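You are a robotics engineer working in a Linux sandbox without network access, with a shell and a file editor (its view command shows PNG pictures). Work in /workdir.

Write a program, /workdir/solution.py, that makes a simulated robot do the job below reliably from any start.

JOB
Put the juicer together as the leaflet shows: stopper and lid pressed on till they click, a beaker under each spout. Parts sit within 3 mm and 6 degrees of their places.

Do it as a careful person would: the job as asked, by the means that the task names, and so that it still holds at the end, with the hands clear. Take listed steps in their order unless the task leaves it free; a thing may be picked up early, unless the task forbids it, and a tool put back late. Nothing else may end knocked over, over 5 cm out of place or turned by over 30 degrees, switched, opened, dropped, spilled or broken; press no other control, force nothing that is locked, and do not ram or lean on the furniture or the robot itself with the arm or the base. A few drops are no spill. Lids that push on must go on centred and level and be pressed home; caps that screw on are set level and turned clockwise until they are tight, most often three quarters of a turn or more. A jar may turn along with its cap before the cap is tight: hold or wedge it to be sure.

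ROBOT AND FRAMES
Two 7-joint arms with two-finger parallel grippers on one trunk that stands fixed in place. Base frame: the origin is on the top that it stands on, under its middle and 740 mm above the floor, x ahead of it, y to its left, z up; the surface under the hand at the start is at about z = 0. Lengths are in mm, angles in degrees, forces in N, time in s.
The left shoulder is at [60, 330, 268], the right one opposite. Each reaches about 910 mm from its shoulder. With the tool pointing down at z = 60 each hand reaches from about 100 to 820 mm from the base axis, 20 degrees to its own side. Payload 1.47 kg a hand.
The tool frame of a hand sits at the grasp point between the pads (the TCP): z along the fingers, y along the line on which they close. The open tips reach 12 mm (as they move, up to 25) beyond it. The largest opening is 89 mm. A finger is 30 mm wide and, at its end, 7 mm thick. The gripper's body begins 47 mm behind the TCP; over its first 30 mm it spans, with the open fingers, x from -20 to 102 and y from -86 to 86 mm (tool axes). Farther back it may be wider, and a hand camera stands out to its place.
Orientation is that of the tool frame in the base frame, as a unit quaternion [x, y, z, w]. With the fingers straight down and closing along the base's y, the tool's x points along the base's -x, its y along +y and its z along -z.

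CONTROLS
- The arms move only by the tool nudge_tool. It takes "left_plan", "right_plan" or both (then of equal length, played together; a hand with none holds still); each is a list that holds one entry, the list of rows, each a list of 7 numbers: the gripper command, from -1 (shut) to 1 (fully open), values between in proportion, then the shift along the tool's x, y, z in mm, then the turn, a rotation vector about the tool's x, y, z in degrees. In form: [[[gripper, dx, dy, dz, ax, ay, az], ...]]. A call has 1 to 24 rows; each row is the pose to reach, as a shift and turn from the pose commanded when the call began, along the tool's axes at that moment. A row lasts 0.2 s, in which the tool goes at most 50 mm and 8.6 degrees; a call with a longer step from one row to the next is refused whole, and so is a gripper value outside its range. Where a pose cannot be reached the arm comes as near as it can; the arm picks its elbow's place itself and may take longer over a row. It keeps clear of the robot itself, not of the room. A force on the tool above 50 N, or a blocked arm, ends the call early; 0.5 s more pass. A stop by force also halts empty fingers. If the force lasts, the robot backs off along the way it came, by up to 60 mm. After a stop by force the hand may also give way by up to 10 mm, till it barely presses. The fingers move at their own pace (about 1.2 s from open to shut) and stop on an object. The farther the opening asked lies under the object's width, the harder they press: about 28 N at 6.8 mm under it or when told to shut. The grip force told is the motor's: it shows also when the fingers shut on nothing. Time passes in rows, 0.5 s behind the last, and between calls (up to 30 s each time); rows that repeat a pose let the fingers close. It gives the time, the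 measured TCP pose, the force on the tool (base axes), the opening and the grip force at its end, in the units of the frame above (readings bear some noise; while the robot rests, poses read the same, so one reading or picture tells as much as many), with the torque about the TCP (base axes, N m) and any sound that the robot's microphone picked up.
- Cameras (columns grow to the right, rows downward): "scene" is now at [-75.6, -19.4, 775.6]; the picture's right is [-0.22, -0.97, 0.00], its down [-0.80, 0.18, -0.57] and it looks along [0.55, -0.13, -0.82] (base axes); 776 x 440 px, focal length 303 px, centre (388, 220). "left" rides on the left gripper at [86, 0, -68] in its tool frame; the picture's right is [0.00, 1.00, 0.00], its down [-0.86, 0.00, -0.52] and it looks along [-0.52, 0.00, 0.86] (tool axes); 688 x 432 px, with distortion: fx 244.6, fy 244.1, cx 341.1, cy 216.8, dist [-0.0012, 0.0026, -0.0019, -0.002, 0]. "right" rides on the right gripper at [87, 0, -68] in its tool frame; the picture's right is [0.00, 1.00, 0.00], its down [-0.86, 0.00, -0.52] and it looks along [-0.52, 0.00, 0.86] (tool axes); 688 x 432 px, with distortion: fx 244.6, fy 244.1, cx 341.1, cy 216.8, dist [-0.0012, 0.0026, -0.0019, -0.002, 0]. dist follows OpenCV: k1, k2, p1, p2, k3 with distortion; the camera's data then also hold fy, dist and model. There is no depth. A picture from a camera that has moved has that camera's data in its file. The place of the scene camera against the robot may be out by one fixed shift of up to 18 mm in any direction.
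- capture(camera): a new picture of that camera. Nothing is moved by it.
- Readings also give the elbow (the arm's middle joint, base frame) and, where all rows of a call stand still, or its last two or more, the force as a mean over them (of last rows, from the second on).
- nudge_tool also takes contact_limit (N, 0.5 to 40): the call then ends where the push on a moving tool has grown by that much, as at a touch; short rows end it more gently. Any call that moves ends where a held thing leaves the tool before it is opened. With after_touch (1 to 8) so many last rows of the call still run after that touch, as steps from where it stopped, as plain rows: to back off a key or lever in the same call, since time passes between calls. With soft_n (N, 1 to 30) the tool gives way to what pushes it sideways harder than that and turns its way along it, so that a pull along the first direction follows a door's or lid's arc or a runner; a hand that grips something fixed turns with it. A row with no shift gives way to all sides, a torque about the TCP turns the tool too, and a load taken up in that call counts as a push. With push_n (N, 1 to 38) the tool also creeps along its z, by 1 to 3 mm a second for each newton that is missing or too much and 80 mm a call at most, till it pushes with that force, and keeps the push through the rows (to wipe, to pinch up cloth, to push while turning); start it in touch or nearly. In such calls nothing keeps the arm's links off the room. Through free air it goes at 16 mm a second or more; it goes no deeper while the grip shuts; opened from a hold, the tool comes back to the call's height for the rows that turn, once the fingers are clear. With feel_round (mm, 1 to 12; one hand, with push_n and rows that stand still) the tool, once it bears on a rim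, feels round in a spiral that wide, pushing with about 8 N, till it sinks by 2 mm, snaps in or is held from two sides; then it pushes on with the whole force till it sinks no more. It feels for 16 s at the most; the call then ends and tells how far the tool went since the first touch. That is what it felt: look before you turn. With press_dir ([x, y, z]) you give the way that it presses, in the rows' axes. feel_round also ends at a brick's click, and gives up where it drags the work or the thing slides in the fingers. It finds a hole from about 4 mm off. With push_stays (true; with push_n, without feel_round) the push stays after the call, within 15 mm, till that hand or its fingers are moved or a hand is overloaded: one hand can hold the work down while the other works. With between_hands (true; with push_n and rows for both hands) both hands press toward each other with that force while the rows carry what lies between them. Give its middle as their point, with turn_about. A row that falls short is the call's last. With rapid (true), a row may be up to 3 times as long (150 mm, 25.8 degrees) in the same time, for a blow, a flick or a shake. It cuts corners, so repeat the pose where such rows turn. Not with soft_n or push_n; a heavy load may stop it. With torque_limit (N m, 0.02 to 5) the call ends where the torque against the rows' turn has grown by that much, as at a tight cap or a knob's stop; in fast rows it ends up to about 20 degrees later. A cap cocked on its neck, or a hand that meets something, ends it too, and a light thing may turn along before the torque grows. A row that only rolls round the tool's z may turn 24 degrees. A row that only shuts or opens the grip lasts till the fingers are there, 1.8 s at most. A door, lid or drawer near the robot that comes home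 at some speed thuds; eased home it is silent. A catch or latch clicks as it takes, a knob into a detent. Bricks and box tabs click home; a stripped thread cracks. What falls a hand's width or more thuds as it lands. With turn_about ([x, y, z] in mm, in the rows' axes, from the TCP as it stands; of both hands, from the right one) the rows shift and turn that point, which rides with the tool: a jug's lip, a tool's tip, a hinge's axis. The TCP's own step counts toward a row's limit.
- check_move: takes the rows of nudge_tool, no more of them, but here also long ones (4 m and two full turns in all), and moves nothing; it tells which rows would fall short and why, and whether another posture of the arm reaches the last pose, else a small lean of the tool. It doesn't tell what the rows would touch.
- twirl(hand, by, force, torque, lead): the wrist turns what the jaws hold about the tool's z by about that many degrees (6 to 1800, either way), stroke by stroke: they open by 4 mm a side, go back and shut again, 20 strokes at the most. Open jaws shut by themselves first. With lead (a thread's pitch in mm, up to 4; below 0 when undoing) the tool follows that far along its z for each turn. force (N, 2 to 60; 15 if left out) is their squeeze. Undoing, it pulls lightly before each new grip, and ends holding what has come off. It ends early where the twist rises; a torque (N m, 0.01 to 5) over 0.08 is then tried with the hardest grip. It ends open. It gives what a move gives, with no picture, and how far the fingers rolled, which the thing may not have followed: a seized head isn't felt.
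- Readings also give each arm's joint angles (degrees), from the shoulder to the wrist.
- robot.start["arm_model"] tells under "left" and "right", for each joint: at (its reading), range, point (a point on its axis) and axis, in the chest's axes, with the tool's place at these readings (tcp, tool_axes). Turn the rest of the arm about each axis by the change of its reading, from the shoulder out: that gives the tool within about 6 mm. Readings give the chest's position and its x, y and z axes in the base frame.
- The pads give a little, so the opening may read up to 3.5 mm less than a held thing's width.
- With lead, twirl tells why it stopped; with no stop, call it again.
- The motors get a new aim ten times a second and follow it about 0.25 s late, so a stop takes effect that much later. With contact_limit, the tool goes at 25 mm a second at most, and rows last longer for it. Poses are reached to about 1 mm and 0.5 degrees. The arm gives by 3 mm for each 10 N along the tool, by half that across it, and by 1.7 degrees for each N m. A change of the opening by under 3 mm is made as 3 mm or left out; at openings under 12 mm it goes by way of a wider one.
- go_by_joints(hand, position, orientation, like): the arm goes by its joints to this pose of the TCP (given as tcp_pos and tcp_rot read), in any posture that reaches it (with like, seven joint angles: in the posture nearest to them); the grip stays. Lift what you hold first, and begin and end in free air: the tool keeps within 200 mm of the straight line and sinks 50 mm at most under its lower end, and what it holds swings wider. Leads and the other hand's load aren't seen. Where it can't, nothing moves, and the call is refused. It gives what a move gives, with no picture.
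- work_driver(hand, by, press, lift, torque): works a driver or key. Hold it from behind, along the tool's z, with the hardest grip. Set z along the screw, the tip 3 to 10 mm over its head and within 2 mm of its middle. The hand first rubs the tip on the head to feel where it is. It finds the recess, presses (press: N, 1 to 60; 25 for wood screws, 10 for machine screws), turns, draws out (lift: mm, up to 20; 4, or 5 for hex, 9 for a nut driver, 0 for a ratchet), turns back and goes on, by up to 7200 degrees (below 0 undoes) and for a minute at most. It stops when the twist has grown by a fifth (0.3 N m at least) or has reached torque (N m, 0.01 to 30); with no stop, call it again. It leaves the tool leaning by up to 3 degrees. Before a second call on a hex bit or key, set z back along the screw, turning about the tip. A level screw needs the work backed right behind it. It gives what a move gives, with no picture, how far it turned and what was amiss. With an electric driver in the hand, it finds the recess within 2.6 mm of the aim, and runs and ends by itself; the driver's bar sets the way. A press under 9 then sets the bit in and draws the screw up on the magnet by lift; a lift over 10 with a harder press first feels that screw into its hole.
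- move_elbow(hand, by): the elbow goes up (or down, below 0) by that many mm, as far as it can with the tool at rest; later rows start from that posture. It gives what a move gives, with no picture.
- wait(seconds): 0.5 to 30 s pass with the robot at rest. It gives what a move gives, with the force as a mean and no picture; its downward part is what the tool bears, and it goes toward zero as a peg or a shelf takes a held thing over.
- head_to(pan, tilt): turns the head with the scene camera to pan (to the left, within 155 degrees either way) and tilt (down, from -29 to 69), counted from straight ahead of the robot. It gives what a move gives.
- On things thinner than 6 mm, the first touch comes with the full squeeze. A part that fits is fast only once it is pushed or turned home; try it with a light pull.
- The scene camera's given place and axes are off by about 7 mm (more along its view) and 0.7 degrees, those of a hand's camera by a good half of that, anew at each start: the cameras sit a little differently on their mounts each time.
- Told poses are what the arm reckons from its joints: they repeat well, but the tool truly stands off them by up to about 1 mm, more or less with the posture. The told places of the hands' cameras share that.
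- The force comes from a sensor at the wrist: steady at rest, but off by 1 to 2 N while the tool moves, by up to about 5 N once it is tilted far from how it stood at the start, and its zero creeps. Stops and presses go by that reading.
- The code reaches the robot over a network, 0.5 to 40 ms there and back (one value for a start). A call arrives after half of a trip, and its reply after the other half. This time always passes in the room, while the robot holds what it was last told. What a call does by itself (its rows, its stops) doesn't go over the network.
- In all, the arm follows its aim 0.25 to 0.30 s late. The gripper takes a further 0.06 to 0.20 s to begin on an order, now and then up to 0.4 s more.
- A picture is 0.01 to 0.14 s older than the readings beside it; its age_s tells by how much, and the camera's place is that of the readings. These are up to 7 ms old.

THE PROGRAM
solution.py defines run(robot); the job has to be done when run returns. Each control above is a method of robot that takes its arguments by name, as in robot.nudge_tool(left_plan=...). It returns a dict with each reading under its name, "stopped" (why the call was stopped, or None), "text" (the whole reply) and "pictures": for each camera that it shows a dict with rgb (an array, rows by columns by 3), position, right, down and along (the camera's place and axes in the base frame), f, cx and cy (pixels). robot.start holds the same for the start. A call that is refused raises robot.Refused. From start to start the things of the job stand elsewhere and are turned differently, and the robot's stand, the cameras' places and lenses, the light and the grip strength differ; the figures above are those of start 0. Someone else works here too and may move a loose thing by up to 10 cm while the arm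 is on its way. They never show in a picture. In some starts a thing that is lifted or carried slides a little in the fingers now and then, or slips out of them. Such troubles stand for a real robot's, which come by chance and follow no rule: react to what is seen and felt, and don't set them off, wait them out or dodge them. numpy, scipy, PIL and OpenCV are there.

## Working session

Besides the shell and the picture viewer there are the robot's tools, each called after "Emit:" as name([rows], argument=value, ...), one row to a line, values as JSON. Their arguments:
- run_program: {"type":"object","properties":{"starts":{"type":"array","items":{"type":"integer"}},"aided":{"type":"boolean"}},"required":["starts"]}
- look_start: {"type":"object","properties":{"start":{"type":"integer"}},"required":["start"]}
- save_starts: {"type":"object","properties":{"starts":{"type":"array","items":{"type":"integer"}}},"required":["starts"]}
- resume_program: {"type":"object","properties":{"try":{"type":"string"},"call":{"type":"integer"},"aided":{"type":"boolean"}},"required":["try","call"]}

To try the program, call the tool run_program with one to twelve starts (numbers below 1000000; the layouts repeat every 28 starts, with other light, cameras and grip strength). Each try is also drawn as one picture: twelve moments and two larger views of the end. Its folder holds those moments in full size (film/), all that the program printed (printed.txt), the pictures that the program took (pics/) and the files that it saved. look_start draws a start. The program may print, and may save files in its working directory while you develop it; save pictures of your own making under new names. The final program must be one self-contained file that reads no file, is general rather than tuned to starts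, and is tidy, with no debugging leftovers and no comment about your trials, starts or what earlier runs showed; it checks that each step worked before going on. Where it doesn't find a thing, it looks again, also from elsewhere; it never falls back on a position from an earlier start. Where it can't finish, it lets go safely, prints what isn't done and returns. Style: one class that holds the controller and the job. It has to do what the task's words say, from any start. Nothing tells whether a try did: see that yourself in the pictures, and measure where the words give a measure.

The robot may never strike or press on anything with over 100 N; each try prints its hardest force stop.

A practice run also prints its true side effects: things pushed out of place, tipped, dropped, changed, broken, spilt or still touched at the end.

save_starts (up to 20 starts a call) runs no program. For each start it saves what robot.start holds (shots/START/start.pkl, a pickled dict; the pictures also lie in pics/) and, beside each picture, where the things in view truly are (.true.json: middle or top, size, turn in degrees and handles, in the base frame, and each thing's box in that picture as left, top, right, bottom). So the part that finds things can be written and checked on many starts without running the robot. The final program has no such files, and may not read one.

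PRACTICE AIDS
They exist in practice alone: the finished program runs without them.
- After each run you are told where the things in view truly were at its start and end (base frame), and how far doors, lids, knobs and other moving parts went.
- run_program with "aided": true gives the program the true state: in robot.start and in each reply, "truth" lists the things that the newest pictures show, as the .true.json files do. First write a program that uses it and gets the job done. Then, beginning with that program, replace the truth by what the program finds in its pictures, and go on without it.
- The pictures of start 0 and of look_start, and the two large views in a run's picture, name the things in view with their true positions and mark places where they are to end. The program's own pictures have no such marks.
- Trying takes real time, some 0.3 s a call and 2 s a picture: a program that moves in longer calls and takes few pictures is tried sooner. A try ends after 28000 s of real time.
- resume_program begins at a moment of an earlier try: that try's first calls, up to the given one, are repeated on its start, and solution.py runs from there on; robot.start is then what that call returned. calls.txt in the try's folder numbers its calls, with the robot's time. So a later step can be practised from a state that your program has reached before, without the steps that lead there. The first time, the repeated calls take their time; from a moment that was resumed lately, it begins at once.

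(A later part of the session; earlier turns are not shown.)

Emit:
run_program(starts=[0,41,47])

```text
start 0: the program ran to its end; ended at 917 s after 569 calls; force stops 0; side effects: none; picture: runs/010_start0/film.png
truly, at the start (base frame, mm): juicer base middle [522.0, -141.0, 99.0], turned 73.0 degrees; juicer bowl middle [226.0, -372.0, 31.0], turned 111.0 degrees; wiper cage middle [278.0, 41.0, 36.0], turned 115.0 degrees; strainer middle [456.0, 32.0, 43.0], turned -160.0 degrees; auger middle [265.0, 278.0, 49.0], turned -114.0 degrees; pusher middle [419.0, 176.0, 39.0], turned -171.0 degrees; beaker middle [415.0, 293.0, 50.0], turned -172.0 degrees; beaker middle [246.0, -569.0, 50.0], turned 116.0 degrees; spout stopper middle [370.0, -198.0, 13.0], turned 141.0 degrees; juicer lid middle [487.0, -452.0, 58.0], turned 139.0 degrees; empty carrot pouch middle [293.0, 370.0, 60.0], turned 0.0 degrees; empty kale pouch middle [428.0, 370.0, 60.0], turned 0.0 degrees; stopper holder middle [483.0, -290.0, 8.0], turned -90.0 degrees; leaflet middle [642.0, 200.0, 133.0], turned -90.0 degrees; empty kale pouch middle [293.0, 455.0, 60.0], turned 0.0 degrees; empty carrot pouch middle [428.0, 455.0, 60.0], turned 0.0 degrees
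truly, at the end (base frame, mm): juicer base middle [522.0, -141.0, 99.0], turned 73.0 degrees; juicer bowl middle [520.0, -137.0, 149.0], turned 73.0 degrees; pusher middle [373.0, 65.0, 23.0], turned 148.0 degrees; beaker middle [415.0, 293.0, 50.0], turned -172.0 degrees; beaker middle [246.0, -569.0, 50.0], turned 116.0 degrees; spout stopper middle [552.0, -58.0, 161.0], turned 123.0 degrees; juicer lid middle [522.0, -140.0, 232.0], turned 74.0 degrees; small croquette middle [223.0, -792.0, 17.0], turned -90.0 degrees; small croquette middle [143.0, -792.0, 17.0], turned -90.0 degrees
 -140.6] -61.6 0.87 next []
     auger [ 526.9 -141.7] 73.0 0.73 next []
     lid [ 527.  -140.9] 75.2 0.68 next []
     beaker [ 245.3 -568.7] -2.0 0.82 next [np.float64(0.34), np.float64(0.28), np.float64(0.19), np.float64(0.35)]
     beaker [415.  294.6] 1.0 0.74 next [np.float64(0.34), np.float64(0.28), np.float64(0.19), np.float64(0.35)]
pusher: the pusher is not to be seen
[499] route left 0.0 0 0
[501] route right 0.0 0 0
[504] route right 0.0 0 0
[506] route right 0.0 0 0
[508] route right 0.0 0 0
[510] route right 0.3 0 0
[512] route right 0.3 0 0
[514] route right 0.0 0 0
[516] route left 7.9 1 2
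[521] route left 9.6 2 2
[525] route left 5.6 0 2
[528] route left 0.0 0 0
[530] route left 0.3 0 0
[532] route left 0.3 0 0
[534] survey wall 745 {'right': array([-1.4,  0.1,  5.2, -0.2, -0.4,  0.2]), 'left': array([ 1.7,  1.8, -3.4,  0.4,  0.3, -0.1])}
     base [ 526.7 -141.2] 73.0 0.8 next []
     bowl [ 526.8 -140.8] 73.1 0.69 next []
     stopper [551.8 -57.2] -16.4 0.85 next []
     cage [ 526.6 -140.2] 74.6 0.72 next []
     strainer [ 525.9 -140.6] -61.6 0.87 next []
     auger [ 526.9 -141.7] 73.0 0.73 next []
     lid [ 527.  -140.9] 75.2 0.68 next []
     beaker [ 245.2 -568.8] 0.2 0.8 next [np.float64(0.38), np.float64(0.28), np.float64(0.29), np.float64(0.2)]
     beaker [414.9 294.6] 0.2 0.75 next [np.float64(0.38), np.float64(0.28), np.float64(0.29), np.float64(0.2)]
[534] route left 0.0 0 0
[536] route right 0.0 0 0
[539] route right 0.0 0 0
[541] route right 0.0 0 0
[543] route right 0.0 0 0
[545] route right 0.3 0 0
[547] route right 0.3 0 0
[549] route right 0.0 0 0
[551] route left 7.9 1 2
[556] route left 9.5 2 2
[560] route left 5.1 0 2
[563] route left 0.0 0 0
[565] route left 0.3 0 0
[567] route left 0.3 0 0
[569] survey wall 745 {'right': array([-1.4,  0.1,  5.2, -0.2, -0.4,  0.2]), 'left': array([ 1.7,  1.8, -3.4,  0.4,  0.3, -0.1])}
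     base [ 526.7 -141.2] 73.0 0.8 next []
     bowl [ 526.8 -140.8] 73.1 0.69 next []
     stopper [551.8 -57.2] -16.4 0.85 next []
     cage [ 526.6 -140.2] 74.6 0.72 next []
     strainer [ 525.9 -140.6] -61.6 0.87 next []
     auger [ 526.9 -141.7] 73.0 0.73 next []
     lid [ 527.  -140.9] 75.2 0.68 next []
     beaker [ 245.2 -568.9] -1.2 0.82 next [np.float64(0.19), np.float64(0.35), np.float64(0.28), np.float64(0.17)]
     beaker [415.  294.7] -2.4 0.76 next [np.float64(0.19), np.float64(0.35), np.float64(0.28), np.float64(0.17)]
pusher: the pusher is not to be seen
ABORT too many troubles

start 41: the program ran to its end; ended at 942 s after 606 calls; force stops 0; side effects: none; picture: runs/010_start41/film.png
truly, at the start (base frame, mm): juicer base middle [395.0, -135.0, 99.0], turned 89.0 degrees; juicer bowl middle [119.0, -513.0, 31.0], turned -38.0 degrees; wiper cage middle [122.0, 22.0, 36.0], turned 78.0 degrees; strainer middle [321.0, 29.0, 43.0], turned 82.0 degrees; auger middle [295.0, 158.0, 49.0], turned -93.0 degrees; pusher middle [74.0, 218.0, 39.0], turned 81.0 degrees; beaker middle [391.0, 176.0, 50.0], turned -170.0 degrees; beaker middle [495.0, -614.0, 50.0], turned -7.0 degrees; spout stopper middle [291.0, -257.0, 13.0], turned 137.0 degrees; juicer lid middle [459.0, -481.0, 58.0], turned -77.0 degrees; leaflet middle [560.0, 203.0, 133.0], turned -89.0 degrees; stopper holder middle [433.0, -340.0, 8.0], turned -90.0 degrees; empty kale pouch middle [378.0, 320.0, 60.0], turned 0.0 degrees; empty carrot pouch middle [243.0, 320.0, 60.0], turned 0.0 degrees; empty carrot pouch middle [378.0, 405.0, 60.0], turned 0.0 degrees
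truly, at the end (base frame, mm): juicer base middle [395.0, -135.0, 99.0], turned 89.0 degrees; juicer bowl middle [393.0, -132.0, 149.0], turned 89.0 degrees; pusher middle [427.0, -135.0, 269.0], turned -122.0 degrees; beaker middle [399.0, -23.0, 50.0], turned 128.0 degrees; beaker middle [495.0, -614.0, 50.0], turned -7.0 degrees; spout stopper middle [402.0, -48.0, 161.0], turned 155.0 degrees; juicer lid middle [395.0, -135.0, 233.0], turned 90.0 degrees; leaflet middle [560.0, 203.0, 133.0], turned -89.0 degrees; empty kale pouch middle [378.0, 320.0, 60.0], turned 0.0 degrees; empty carrot pouch middle [243.0, 320.0, 60.0], turned 0.0 degrees; filling stand middle [307.0, 645.0, 71.0], turned -90.0 degrees; empty carrot pouch middle [378.0, 405.0, 60.0], turned 0.0 degrees; stopper holder middle [433.0, -340.0, 8.0], turned -90.0 degrees
] track lid l fit 0.65 w 764 [ 0.3  0.2  0.  -0.   0.  -0. ]
[563] set pusher aside (0, 0) short 3.0 [-1.8, 0.5, -1.4] []
[565] held pusher gap 49.6 steady 0.72 [-0.4  0.3  0.2  0.5 -0.6  0. ] slid 0.77 [-0.4 -0.1  0.1 -0.4 -1.3 -0. ] SLID
[565] track base+ l fit 0.73 w 908 [ 0.   0.1  0.  -0.   0.   0.1]
[565] track lid l fit 0.71 w 750 [-0. -0.  0. -0.  0. -0.]
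[569] set pusher aside (1.5, 0) short 1.7 [-2.2, -0.3, 0.4] []
[573] track base+ l fit 0.79 w 753 [ 0.2 -0.4  0.  -0.   0.   0. ]
[573] track pusher l fit 0.81 w 292 [ 0.   0.2  0.1 -0.2  0.   0. ]
[573] sits pusher True [-0.4  0.5  0.1] tilt 0.2 turn -0.0
[573] == done pusher clock 890.0 real 1326 cpu 79
[573] plan beaker (np.float64(6.837055918790874), 'right', (np.int64(3), np.int64(0), np.int64(0))) [0.  0.2] [4.  7.1]
[574] route left 165.1 2 1
[578] route right 0.9 0 3
[582] track beaker r fit 0.84 w 606 [-0.5  0.4 -0.  -0.  -0.   0.4]
[585] track beaker r fit 0.64 w 583 [-0.7  0.1 -0.  -0.  -0.  -4.6]
[591] held beaker gap 56.5 steady 0.89 [ 0.9  0.3 -0.2  0.1 -0.1 -0. ] slid 0.89 [ 1.3  0.3 -0.3  0.   0.  -0.3] 
[591] carry beaker 3.9 way 2 turn 210
[591] route right 2.7 3 0
[594] held beaker gap 56.5 steady 0.93 [-0.  -0.1  0.1 -0.1  0.2  0. ] slid 0.92 [-2.1  0.   1.  -0.1 -0.9 -0. ] 
[594] track base+ r fit 0.65 w 1189 [ 0.1  0.1  0.   0.  -0.   0.3]
[596] held beaker gap 56.5 steady 0.93 [ 0.  -0.1  0.2 -0.1 -0.1  0. ] slid 0.94 [ 4.6 -0.4  2.   0.1  5.1 -0.1] 
[596] track base+ r fit 0.53 w 750 [-0.6  0.8  0.   0.  -0.   0.8]
[602] set beaker aside (0, 0) short 0.1 [0.2, 0.1, 1.7] []
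[606] track base+ r fit 0.67 w 1926 [ 0.6 -0.5  0.  -0.  -0.  -1.3]
[606] track beaker r fit 0.69 w 507 [-0.7  0.5  0.  -0.  -0.   0.9]
[606] sits beaker True [ 0.2  3.  -0. ] tilt 0.0 turn 0.1
[606] plan beaker (np.float64(113.88965267651685), 'right', (np.int64(1), np.int64(0), np.int64(8))) [103.4 103.1] [4.1 7.1]
beaker: no hand can bring the beaker to its place
[606] plan beaker (np.float64(113.88965267651685), 'right', (np.int64(1), np.int64(0), np.int64(8))) [103.4 103.1] [4.1 7.1]
beaker: no hand can bring the beaker to its place
[606] plan beaker (np.float64(113.88965267651685), 'right', (np.int64(1), np.int64(0), np.int64(8))) [103.4 103.1] [4.1 7.1]
beaker: no hand can bring the beaker to its place
[606] plan beaker (np.float64(113.88965267651685), 'right', (np.int64(1), np.int64(0), np.int64(8))) [103.4 103.1] [4.1 7.1]
beaker: no hand can bring the beaker to its place
ABORT too many troubles

start 47: the program ran to its end; ended at 263 s after 171 calls; force stops 0; side effects: none; picture: runs/010_start47/film.png
truly, at the start (base frame, mm): juicer base middle [321.0, -116.0, 99.0], turned -24.0 degrees; juicer bowl middle [236.0, -414.0, 31.0], turned 84.0 degrees; wiper cage middle [248.0, 83.0, 36.0], turned -173.0 degrees; strainer middle [480.0, 87.0, 43.0], turned 170.0 degrees; auger middle [186.0, 216.0, 49.0], turned 172.0 degrees; pusher middle [282.0, 284.0, 39.0], turned 90.0 degrees; beaker middle [375.0, 136.0, 50.0], turned -77.0 degrees; beaker middle [485.0, -633.0, 50.0], turned -82.0 degrees; spout stopper middle [532.0, -200.0, 13.0], turned 130.0 degrees; juicer lid middle [455.0, -453.0, 58.0], turned -58.0 degrees; stopper holder middle [483.0, -290.0, 8.0], turned -90.0 degrees; leaflet middle [649.0, 177.0,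 133.0], turned -90.0 degrees; empty kale pouch middle [428.0, 370.0, 60.0], turned 0.0 degrees; empty carrot pouch middle [293.0, 370.0, 60.0], turned 0.0 degrees; empty carrot pouch middle [428.0, 455.0, 60.0], turned 0.0 degrees
truly, at the end (base frame, mm): juicer base middle [321.0, -116.0, 99.0], turned -24.0 degrees; juicer bowl middle [325.0, -115.0, 149.0], turned -23.0 degrees; wiper cage middle [320.0, -121.0, 159.0], turned 157.0 degrees; strainer middle [320.0, -121.0, 166.0], turned -8.0 degrees; auger middle [186.0, 216.0, 49.0], turned 172.0 degrees; pusher middle [282.0, 284.0, 39.0], turned 90.0 degrees; beaker middle [375.0, 136.0, 50.0], turned -77.0 degrees; beaker middle [485.0, -633.0, 50.0], turned -82.0 degrees; spout stopper middle [400.0, -155.0, 161.0], turned -134.0 degrees; juicer lid middle [455.0, -453.0, 58.0], turned -58.0 degrees; stopper holder middle [483.0, -290.0, 8.0], turned -90.0 degrees; empty kale pouch middle [293.0, 455.0, 60.0], turned 0.0 degrees; blue bridge middle [240.0, 695.0, 5.0], turned -90.0 degrees; filling stand middle [357.0, 695.0, 71.0], turned -90.0 degrees
129] route right 1.2 3 1
[133] held cage gap 6.3 steady 0.81 [ 0.   0.2 -0.2 -0.2 -0.  -0.3] slid 0.81 [-0.   0.2 -0.2 -0.2 -0.1 -0.4] 
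[133] track base+ r fit 0.78 w 2258 [ 0.6 -0.4 -0.  -0.  -0.   0.1]
[133] track bowl r fit 0.78 w 1095 [ 0.1 -0.   0.   0.   0.   0.4]
[137] set cage aside (0, 0) short 0.4 [-0.4, 0.4, 0.7] []
[141] track base+ r fit 0.79 w 1993 [ 0.1  0.  -0.  -0.  -0.  -0.2]
[141] track cage r fit 0.80 w 1766 [ 0.1  0.   0.3 -0.   0.   1.5]
[141] sits cage True [0.1 0.  0.3] tilt 0.0 turn 1.7
[141] == done cage clock 221.2 real 355 cpu 45
[141] plan strainer (np.float64(8.59960275975998), 'right', (np.int64(0), np.int64(0), np.int64(17))) [  3.2 106.3] [5.4 5.4]
[142] route right 0.6 0 2
[145] track strainer r fit 0.59 w 1052 [-0.1 -0.6 -0.  -0.   0.  -0.7]
[148] track strainer r fit 0.47 w 1069 [-0.1 -0.1 -0.  -0.  -0.   1. ]
[154] held strainer gap 6.0 steady 0.83 [-0.1 -0.2  0.   0.2 -0.1  0.1] slid 0.83 [-0.1 -0.2  0.   0.1 -0.   0. ] 
[154] carry strainer 5.4 way 0 turn 210
[154] route right 7.3 0 2
[157] held strainer gap 6.0 steady 0.85 [ 0.2  0.4 -0.2 -0.4  0.  -0.2] slid 0.85 [ 0.2  0.5 -0.3 -0.4  0.  -0.2] 
[157] track base+ r fit 0.77 w 2808 [ 0.1  0.2  0.  -0.  -0.  -0. ]
[157] track bowl r fit 0.83 w 737 [ 0.1  0.1  0.  -0.  -0.  -0. ]
[161] set strainer aside (0, 0) short 0.0 [-0.2, 0.6, 0.5] []
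[165] track base+ r fit 0.81 w 2608 [ 0.2 -0.2 -0.  -0.  -0.  -0. ]
[165] track strainer r fit 0.85 w 1060 [-0.1  0.1  0.  -0.1 -0.1 -0. ]
[165] sits strainer True [-0.1  0.2  0. ] tilt 0.2 turn 0.0
[165] == done strainer clock 256.3 real 417 cpu 48
[165] plan auger (np.float64(0.5652451573405415), 'right', (np.int64(1), np.int64(0), np.int64(8))) [0.  1.2] [0. 0.]
[166] route right 0.0 0 0
auger: the right arm cannot go there: it found no way there; nothing moved
[166] plan auger (np.float64(0.5652451573405415), 'right', (np.int64(1), np.int64(0), np.int64(8))) [0.  1.2] [0. 0.]
[166] route right 0.0 0 0
auger: the right arm cannot go there: it found no way there; nothing moved
[166] plan auger (np.float64(0.5652451573405415), 'right', (np.int64(1), np.int64(0), np.int64(8))) [0.  1.2] [0. 0.]
[166] route right 0.0 0 0
auger: the right arm cannot go there: it found no way there; nothing moved
[166] plan auger (np.float64(0.5652451573405415), 'right', (np.int64(1), np.int64(0), np.int64(8))) [0.  1.2] [0. 0.]
[166] route right 0.0 0 0
auger: the right arm cannot go there: it found no way there; nothing moved
ABORT too many troubles
```

```bash
cd /workdir; ls; wc -l src/*.py dev/*.py; ls runs
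```

```text
dev
pics
runs
shots
solution.py
src
start0
    70 src/a_geom.py
   266 src/b_model.py
   392 src/c_vis.py
   665 src/d_job.py
     6 dev/build.py
    41 dev/dbg.py
    35 dev/dv.py
    29 dev/kin0.py
    80 dev/lib0.py
    12 dev/m1.py
    15 dev/m2.py
    17 dev/m3.py
     9 dev/m4.py
    14 dev/mont.py
    15 dev/t1.py
    58 dev/t2.py
    21 dev/t3.py
    15 dev/t4.py
    24 dev/t5.py
    18 dev/t6.py
    14 dev/t7.py
    17 dev/t8.py
     8 dev/truth.py
    75 dev/vis0.py
  1916 total
002_start1
004_start0
005_start0
006_start0
007_start0
008_start0
009_start31
009_start35
009_start36
009_start41
009_start47
009_start55
010_start0
010_start41
010_start47
```

```bash
cd /workdir; cat src/a_geom.py src/b_model.py
```

```text
"""Puts the juicer together as its leaflet shows.

The hand cameras find the parts by their colours and outlines. Every part is looked at again before it is
taken, in the hand, and in its seat. Grasps are chosen by reach and by the room round the hand.
Lengths are in mm, angles in degrees, and poses are 4 x 4 matrices in the base frame.
"""
from types import SimpleNamespace as Record

import cv2
import numpy as np
from scipy import linalg, ndimage
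from scipy.spatial.transform import Rotation


# ---------------------------------------------------------------- poses

def pose(position=(0, 0, 0), turn=(0, 0, 0)):
    """Pose(s) from a position and a rotation vector."""
    position, turn = np.broadcast_arrays(np.asarray(position, float), np.asarray(turn, float))
    result = np.zeros(position.shape[:-1] + (4, 4))
    result[..., :3, :3] = Rotation.from_rotvec(turn.reshape(-1, 3), degrees=True).as_matrix().reshape(
        turn.shape + (3,))
    result[..., :3, 3] = position
    result[..., 3, 3] = 1
    return result


def upright(x=0, y=0, z=0, yaw=0):
    x, y, z, yaw = np.broadcast_arrays(x, y, z, yaw)
    return pose(np.stack([x, y, z], -1), np.stack([0 * yaw, 0 * yaw, yaw], -1))


def inverse(frame):
    return np.linalg.inv(frame)


def twist(frame):
    """Position and rotation vector of a pose, as six numbers."""
    return np.r_[frame[:3, 3], Rotation.from_matrix(frame[:3, :3]).as_rotvec(degrees=True)]


def carry(frame, points):
    """Points given in a frame (or in each of several), seen from outside."""
    return points @ np.swapaxes(frame[..., :3, :3], -1, -2) + frame[..., None, :3, 3]


def yaw_of(frame):
    return np.degrees(np.arctan2(frame[..., 1, 0], frame[..., 0, 0]))


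def tilt_of(frame):
    return np.degrees(np.arccos(np.clip(frame[2, 2], -1, 1)))


def wrap(angle, period=360):
    return (angle + period / 2) % period - period / 2


def norm(vectors):
    return np.linalg.norm(vectors, axis=-1)


def circle(radius, z, x=0, y=0, count=36):
    angle = np.linspace(0, 2 * np.pi, count, endpoint=False)
    return np.c_[x + radius * np.cos(angle), y + radius * np.sin(angle), np.full(count, z)]


def corners(box):
    return np.array([[x, y, z] for x in box[0:2] for y in box[2:4] for z in box[4:6]], float)


# ---------------------------------------------------------------- the parts

def shape(lathes, boxes=(), spots=(), lines=()):
    """A part as turned profiles (x, y, [(radius, height), ...]), boxes and coloured spots."""
    walls = [(x, y, *a, *b) for x, y, profile in lathes for a, b in zip(profile, profile[1:])]
    rings = [(x, y, *point) for x, y, profile in lathes for point in dict.fromkeys(profile) if point[0]]
    lines = list(lines) + [(c[i], c[i | bit]) for c in map(corners, boxes)
                           for i in range(8) for bit in (1, 2, 4) if not i & bit]
    return Record(walls=walls, rings=rings, lines=lines, boxes=list(boxes), spots=list(spots))


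def streak(start, end, count):
    return np.linspace(start, end, count)


# A part's frame stands under its axis. The tower of the base, the key of the bowl and the tab of the lid
# lie along +y, the juice spout along +x and the wipers of the cage along x.
SHAPES = {
    'base': shape([(0, 0, [(73, 0), (74, 82), (65.5, 118), (65.5, 126), (61.5, 126), (58.6, 118), (0, 118)]),
                   (0, 0, [(6.6, 118), (6.6, 148), (0, 148)])],
                  [(-17, 17, 66, 87.7, 118, 198), (-15, 15, 74, 86, 20, 118)],
                  [('red', circle(35, 119, count=16)), ('dark', streak((-12, 83, 199), (12, 83, 199), 8))]),
    'bowl': shape([(0, 0, [(8.3, 4), (54.4, 4), (56.4, 62), (59.5, 62), (57.8, 0)]),
                   (87, 0, [(10.5, 27), (10.5, 40.2), (7.8, 40.2), (7.8, 27)])],
                  [(-4.5, 4.5, 59.4, 75.3, 8, 54.7), (-105, -59.4, -15, 15, 9, 31)],
                  [('dark', streak((-70, 0, 32), (-100, 0, 32), 6)), ('dark', streak((0, 65, 55), (0, 71, 55), 3)),
                   ('dark', streak((66, 0, 28), (102, 0, 28), 6)), ('glass', circle(30, 5, count=12))]),
    'stopper': shape([(0, 0, [(10.9, 10), (10.8, 25.5), (0, 25.5)])], spots=[('orange', circle(6, 26, count=8))]),
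    'cage': shape([(0, 0, [(53.4, 55), (53.6, 71), (50.3, 71), (49.3, 55)]),
                   (0, 0, [(51.5, 0), (53, 8.7), (46.9, 8.7), (46.7, 0)])],
                  spots=[('white', circle(52, 71.1, count=24))]
                  + [('orange', streak((x, 0, 14), (x, 0, 50), 12)) for x in (-50, 50)],
                  lines=[carry(upright(yaw=yaw), np.array([(50, y, 12), (50, y, 52)]))
                         for yaw in range(0, 360, 60) for y in (-3.5, 3.5)]),
    'strainer': shape([(0, 0, [(31.2, 0), (47.6, 65.8), (47.7, 85), (43.8, 85), (44, 65.8), (29.3, 0)])],
                      spots=[('brown', circle(45.7, 85.1))]),
    'auger': shape([(0, 0, [(23.4, 0), (36, 52), (8.9, 72), (9, 96.5), (0, 98)])],
                   spots=[('dark', circle(24, 62, count=16))]),
    'lid': shape([(0, 0, [(64.5, 0), (60.1, 52.6), (0, 52.6)]),
                  (0, -28, [(23.1, 52.6), (23.2, 115), (20.7, 115)])],
                 [(-4.5, 4.5, 64, 75.6, 4, 22)],
                 [('red', streak((0, 67, 22.1), (0, 73, 22.1), 4)), ('glass', circle(45, 53, count=12))]),
    'pusher': shape([(0, 0, [(18.1, 0), (19.4, 60), (24.8, 60), (24.5, 77.3), (0, 77.3)])],
                    spots=[('dark', circle(r, z, count=12)) for r, z in ((20, 78), (25, 68), (19.5, 25))]),
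    'beaker': shape([(0, 0, [(25.6, 0), (28.6, 100), (25.8, 100), (23, 4), (0, 4)])],
                    spots=[('white', circle(27.2, 100.1))]),
}

# The outline of the wide open fingers in the tool's frame, by which a hand camera is set true.
SHAPES['fingers'] = shape([], lines=[np.multiply(line, (1, side, 1)) for side in (-1, 1) for line in (
    [(-14.5, 44.5, 8), (-14.5, 44.5, -23)], [(-12, 44.5, 10.2), (12, 44.5, 10.2)], [(15, 52, 10), (15, 52, -3)],
    [(15, 52.8, -7), (15, 52.8, -26)], [(-15, 48, -28.4), (-15, 51, -28.4)])])

# The circle by which a part is first spotted: its height and radius, and a colour and the radius it shows at.
MARKS = {
    'base': (126, 65, 'red', 35), 'bowl': (4, 54.4, 'glass', 30), 'stopper': (25.5, 10.8, 'orange', 6),
    'cage': (71, 52, 'white', 52), 'strainer': (85, 45.7, 'brown', 45.7), 'auger': (52, 36, 'dark', 24),
    'lid': (52.6, 60, 'glass', 45), 'pusher': (77.3, 24.5, 'dark', 16), 'beaker': (100, 27.2, 'white', 27.2),
}

# What a hand has to keep clear of: tubes (x, y, inner and outer radius, z from, to) and boxes.
SOLIDS = {
    'base': ([(0, 0, 0, 74, 0, 92), (0, 0, 0, 71, 92, 108), (0, 0, 0, 67, 108, 126), (0, 0, 0, 7, 126, 148)],
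             [(-17, 17, 66, 88, 20, 198), (-20, 20, -79, -70, 25, 60)]),
    'bowl': ([(0, 0, 55.5, 59.5, 0, 62), (0, 0, 0, 58, 0, 4), (87, 0, 0, 10.5, 27, 40)],
             [(-4.5, 4.5, 59, 75.5, 8, 55), (-105, -59, -15, 15, 9, 31), (59, 107, -9.5, 9.5, 8.5, 27.5)]),
    'stopper': ([(0, 0, 0, 11, 0, 26)], []),
    'cage': ([(0, 0, 49.5, 53.6, 0, 71)], []),
    'strainer': ([(0, 0, 43.8, 47.7, 50, 85), (0, 0, 0, 43, 0, 50)], []),
    'auger': ([(0, 0, 0, 9, 70, 98), (0, 0, 0, 24, 60, 70), (0, 0, 0, 37, 0, 60)], []),
    'lid': ([(0, -28, 0, 23.2, 52, 115), (0, 0, 0, 63, 0, 52.6)], [(-4.5, 4.5, 60, 76, 0, 22)]),
    'pusher': ([(0, 0, 0, 25, 60, 78), (0, 0, 0, 19.5, 0, 60)], []),
    'beaker': ([(0, 0, 25.6, 28.6, 0, 100)], []),
    'column': ([(0, 0, 0, 64, 0, 20), (0, 0, 0, 50, 20, 210)], []),
    'post': ([(0, 0, 0, 47, 0, 105), (0, 0, 0, 26, 105, 800)], []),
}

# How a part is taken: the middle of the grip, how deep the tips go, the radii of pinches at a rim (0 is a grip
# across), the width between the pads, the openings to come and to leave with, and the leans allowed.
GRIPS = {
    'bowl': Record(at=(0, 0, 52), depth=20, radii=(-56.7, 56.7), width=5.5, come=24, leave=17, leans=(0, -15, 15)),
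    'stopper': Record(at=(0, 0, 19), depth=13, radii=(0,), width=21.5, come=40, leave=31, leans=(0, -15, 15, -30, 30)),
    'cage': Record(at=(0, 0, 66), depth=10, radii=(-50.7, 50.7), width=6, come=22, leave=16, leans=(0, -10, 10)),
    'strainer': Record(at=(0, 0, 79.5), depth=11, radii=(-44.4, 44.4), width=6, come=22, leave=16, leans=(0, -8, 8)),
    'auger': Record(at=(0, 0, 88), depth=19, radii=(0,), width=18, come=38, leave=30, leans=(0, -15, 15, -30, 30)),
    'lid': Record(at=(0, -28, 100), depth=30, radii=(0,), width=47, come=68, leave=60, leans=(0, -15, 15, -30, 30)),
    'pusher': Record(at=(0, 0, 69.5), depth=16, radii=(0,), width=49, come=68, leave=62,
                     leans=(0, -15, 15, -30, 30, -45, 45)),
    'beaker': Record(at=(0, 0, 89), depth=22, radii=(0,), width=56, come=74, leave=68,
                     leans=(0, -15, 15, -30, 30, -45, 45, -60, 60)),
}

# The leaflet's steps: the part, what it sits on and where, and from how high above that it goes down.
STEPS = (
    ('bowl', 'base', (0, 0, 118), 97), ('stopper', 'bowl', (87, 0, 30), 45), ('cage', 'bowl', (0, 0, 5), 80),
    ('strainer', 'bowl', (0, 0, 5.3), 92), ('auger', 'base', (0, 0, 123), 105), ('lid', 'bowl', (0, 0, 57.5), 63),
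    ('pusher', 'lid', (0, -28, 54.5), 78), ('beaker', 'base', (112.7, 0, 0), 0), ('beaker', 'base', (-112.7, 0, 0), 0),
)
PICK_RISE = 90                                  # from how high a hand comes down on a part
TRIES = ((0, 0), (0, 0), (1.5, 0), (-1.5, 0), (0, 1.5), (0, -1.5))      # shifts to try if a part does not go in
SHOWS = 0.42                                    # the fit from which a part counts as seen
SURVEY = ((450, 90, -90), (450, 380, -90), (450, 690, -90), (330, 720, 90), (330, 400, 90), (330, 60, 90))
SNAP_TRAVEL = {'stopper': 3, 'lid': 4}          # how far above home a part rests before it clicks

# The map of the table: its cells, and the height taken for what cannot be seen past.
GROUND = np.s_[-150:800:10, -1250:1000:10]
CLUTTER_TOP = 280

# After what turn about its axis a part looks the same again; the others are round.
PERIOD = {'base': 360, 'bowl': 360, 'lid': 360, 'cage': 180}

# Limits of log brightness, log red over green and log blue over green, all against the table's.
COLOURS = {
    'table': ((-0.9, 0.35), (-0.05, 0.045), (-0.07, 0.04)),
    'white': ((-0.45, 1), (0.025, 0.2), (0.035, 0.2)),
    'glass': ((-0.9, -0.25), (-0.03, 0.11), (0.055, 0.22)),
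    'dark': ((-4, -0.75), (-0.04, 0.3), (-0.06, 0.3)),
    'red': ((-4, -0.6), (0.42, 3), (-0.2, 0.3)),
    'orange': ((-1.4, 0.1), (0.36, 1.2), (-3, -0.22)),
    'brown': ((-1.4, -0.35), (0.13, 0.42), (-0.55, -0.06)),
}

# How far off a pose may be: three shifts and three turns.
JITTER = (0.4, 0.4, 0.4, 0.06, 0.06, 0.06)      # a told camera pose, from picture to picture
MOUNT = (5, 5, 5, 0.4, 0.4, 0.4)                # a camera on its mount
FINGERS = (0.2, 0.2, 0.4, 0.1, 0.1, 0.1)        # the open fingers in the tool's frame
STANDING = (10, 10, 0.01, 0.01, 0.01, 10)       # a part on the table
KNOWN = (1, 1, 0.01, 0.01, 0.01, 1)             # a part that was measured before
SEATED = (2, 2, 2, 1.5, 1.5, 3)                 # a part that was just let go
GRIPPED = (0.8, 0.5, 0.8, 0.7, 0.8, 1)          # a part in the fingers, about the middle of the grip
SLID = (4, 0.6, 4, 1.5, 5, 4)                   # the same after it has slid

HANDS = {'right': -1, 'left': 1}                # and the side that each is on
HEADINGS = np.arange(0, 360, 15)
WRIST = 247                                     # behind the TCP
JOINT_MARGINS = np.array([5, 5, 5, 4, 20, 6, 22])
LINK_RADII = np.array([56] * 2 + [54] * 3 + [68] + [52] * 2 + [44] * 3 + [52] + [50, 45, 42])
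UNFIT = 100                                     # the cost of what cannot be done


def distances(points, things):
    """Distance of points from each solid of some things; below zero inside."""
    result = []
    for thing in things:
        tubes, boxes = SOLIDS[thing.kind]
        x, y, z = carry(inverse(thing.pose), points).T.astype(np.float32)
        gaps = [[np.maximum(np.hypot(x - cx, y - cy) - outer, inner - np.hypot(x - cx, y - cy) if inner else -99),
                 np.maximum(z0 - z, z - z1)] for cx, cy, inner, outer, z0, z1 in tubes]
        gaps += [[np.maximum(low - v, v - high) for v, low, high in zip((x, y, z), box[::2], box[1::2])]
                 for box in boxes]
        result.append(np.min([np.sqrt(sum(np.maximum(g, 0) ** 2 for g in gap)) + np.minimum(np.max(gap, 0), 0)
                              for gap in gaps], 0))
    return np.array(result)


# ---------------------------------------------------------------- the hand

def tip_reach(gap):
    """How far the finger tips stand beyond the TCP."""
    return 55 * np.sqrt(1 - ((gap / 2 - 9) / 55) ** 2) - 30


def finger_boxes(gap, tip=None):
    half, tip = gap / 2, tip or tip_reach(gap)
    right = [(half, half + 8, tip - 17, tip), (half, half + 10, tip - 40, tip - 17),
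             (half, half + 26, tip - 62, tip - 40), (half, half + 44, tip - 85, tip - 62)]
    return [(-15, 15, *sorted((side * a, side * b)), z0, z1) for a, b, z0, z1 in right for side in (-1, 1)]


def box_points(box, spacing):
    """Points all over a box's faces."""
    axes = [np.linspace(low, high, int(np.ceil((high - low) / spacing)) + 1) for low, high in zip(box[::2], box[1::2])]
    points = np.stack(np.meshgrid(*axes), -1).reshape(-1, 3)
    return points[((points == box[::2]) | (points == box[1::2])).any(1)]


def hand_points(gap, tip=None, spacing=15):
    """Points all over the fingers, the gripper's body, the camera and its bracket, in the tool's frame."""
    housing = [(-22, 22, -54, 54, -75, -46), (-38, 38, -50, 50, -150, -75), (-60, -38, -19, 19, -118, -75),
               (76, 112, -23, 23, -100, -60), (38, 100, -20, 20, -150, -100)]
    return np.vstack([box_points(box, spacing) for box in finger_boxes(gap, tip)]
                     + [box_points(box, 1.3 * spacing) for box in housing])


def part_points(kind):
    """Points round the outside of a part."""
    tubes, boxes = SOLIDS[kind]
    return np.vstack([circle(outer, z, x, y, 16) for x, y, _, outer, z0, z1 in tubes for z in np.linspace(z0, z1, 3)]
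                     + [corners(box) for box in boxes])


def tool_pose(position, heading, lean=0):
    """The tool pointing down with its camera looking along a heading; a lean above zero lifts the camera."""
    lean = np.multiply.outer(lean, (0, 1, 0))
    return pose(position) @ upright(yaw=heading) @ pose(turn=lean) @ pose(turn=(0, 180, 0))


def grasps(kind):
    """Tool poses in a part's frame, by lean, radius and heading; and the middle of the grip for each."""
    grip = GRIPS[kind]
    lean, radius, heading = np.meshgrid(grip.leans, grip.radii, HEADINGS, indexing='ij')
    pinch = pose(grip.at) @ upright(yaw=heading) @ upright(y=radius)
    return pinch @ tool_pose((0, 0, 0), 0, lean) @ upright(z=grip.depth / 2 - tip_reach(grip.width)), pinch


# ---------------------------------------------------------------- the arms

def read_arm(start, hand):
    model = start['arm_model'][hand]
    chest = pose(start['chest position'])
    chest[:3, :3] = np.transpose(start['chest axes'])
    tool = pose(model['tcp'])
    tool[:3, :3] = Rotation.from_matrix(np.transpose(model['tool_axes'])).as_matrix()
    axes = np.array(model['axis']) @ chest[:3, :3].T
    return Record(at=np.array(model['at']), limits=np.array(model['range']), tool=chest @ tool,
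                  points=carry(chest, np.array(model['point'])), axes=axes / norm(axes)[:, None])


def forward(arm, joints):
    """For rows of joint angles: the tool's pose, and a point and the axis of each joint."""
    frame, points, axes = np.tile(np.eye(4), (len(joints), 1, 1)), [], []
    for point, axis, angle in zip(arm.points, arm.axes, (joints - arm.at).T):
        points.append(carry(frame, point[None])[:, 0])
        axes.append(frame[:, :3, :3] @ axis)
        frame = frame @ pose(point, angle[:, None] * axis) @ pose(-point)
    return frame @ arm.tool, np.stack(points, 1), np.stack(axes, 1)


def solve(arm, targets):
    """Joint angles that reach tool poses with the elbow straight up, and by how much they miss."""
    wrist = targets[:, :3, 3] - WRIST * targets[:, :3, 2] - arm.points[0]
    bearing = np.degrees(np.arctan2(wrist[:, 1], wrist[:, 0]))
    heading = np.degrees(np.arctan2(targets[:, 1, 1], targets[:, 0, 1])) - 90
    joints = np.tile([0, 0, 0, 100, 0, 80, 0.], (len(targets), 1))
    sense = np.sign(arm.axes[0, 2])
    joints[:, 0], joints[:, 6] = sense * bearing, wrap(sense * (bearing - heading) + 180)
    free = [0, 1, 3, 4, 5, 6]
    for _ in range(16):
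        tool, points, axes = forward(arm, joints)
        turn = Rotation.from_matrix(targets[:, :3, :3] @ np.swapaxes(tool[:, :3, :3], 1, 2)).as_rotvec()
        error = np.c_[targets[:, :3, 3] - tool[:, :3, 3], 200 * turn]
        effect = np.concatenate([np.cross(axes, tool[:, None, :3, 3] - points), 200 * axes], 2)[:, free]
        step = np.degrees(np.linalg.solve(effect @ np.swapaxes(effect, 1, 2) + 100 * np.eye(6),
                                          effect @ error[..., None])[..., 0])
        joints[:, free] += step / np.maximum(1, abs(step).max(1) / 25)[:, None]
    joints[:, 6] = wrap(joints[:, 6])
    return joints, norm(error)


def strain(arm, joints, miss):
    """A cost for postures that are out of reach or near a joint's end."""
    room = np.minimum(joints - arm.limits[:, 0], arm.limits[:, 1] - joints) - JOINT_MARGINS
    return UNFIT * ((miss > 1) | (room < 0).any(1)) + 3 * (np.maximum(1 - room / 15, 0) ** 2).sum(1)


def link_spheres(arm, joints):
    """Centres of the spheres, of LINK_RADII, that stand for an arm from shoulder to flange."""
    tool, points, axes = forward(arm, joints)
    shoulder, upper, elbow, wrist = points[:, 1], points[:, 2], points[:, 3], points[:, 4]
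    centres = [shoulder + side * axes[:, 1] for side in (-40, 40)]
    centres += [shoulder + share * (upper - shoulder) for share in (0.3, 0.55, 0.8)] + [elbow]
    centres += [wrist - back * axes[:, 4] for back in (300, 240, 180, 120, 60, 0)]
    centres += [tool[:, :3, 3] - back * tool[:, :3, 2] for back in (WRIST, 205, 165)]
    return np.stack(centres, 1)
```

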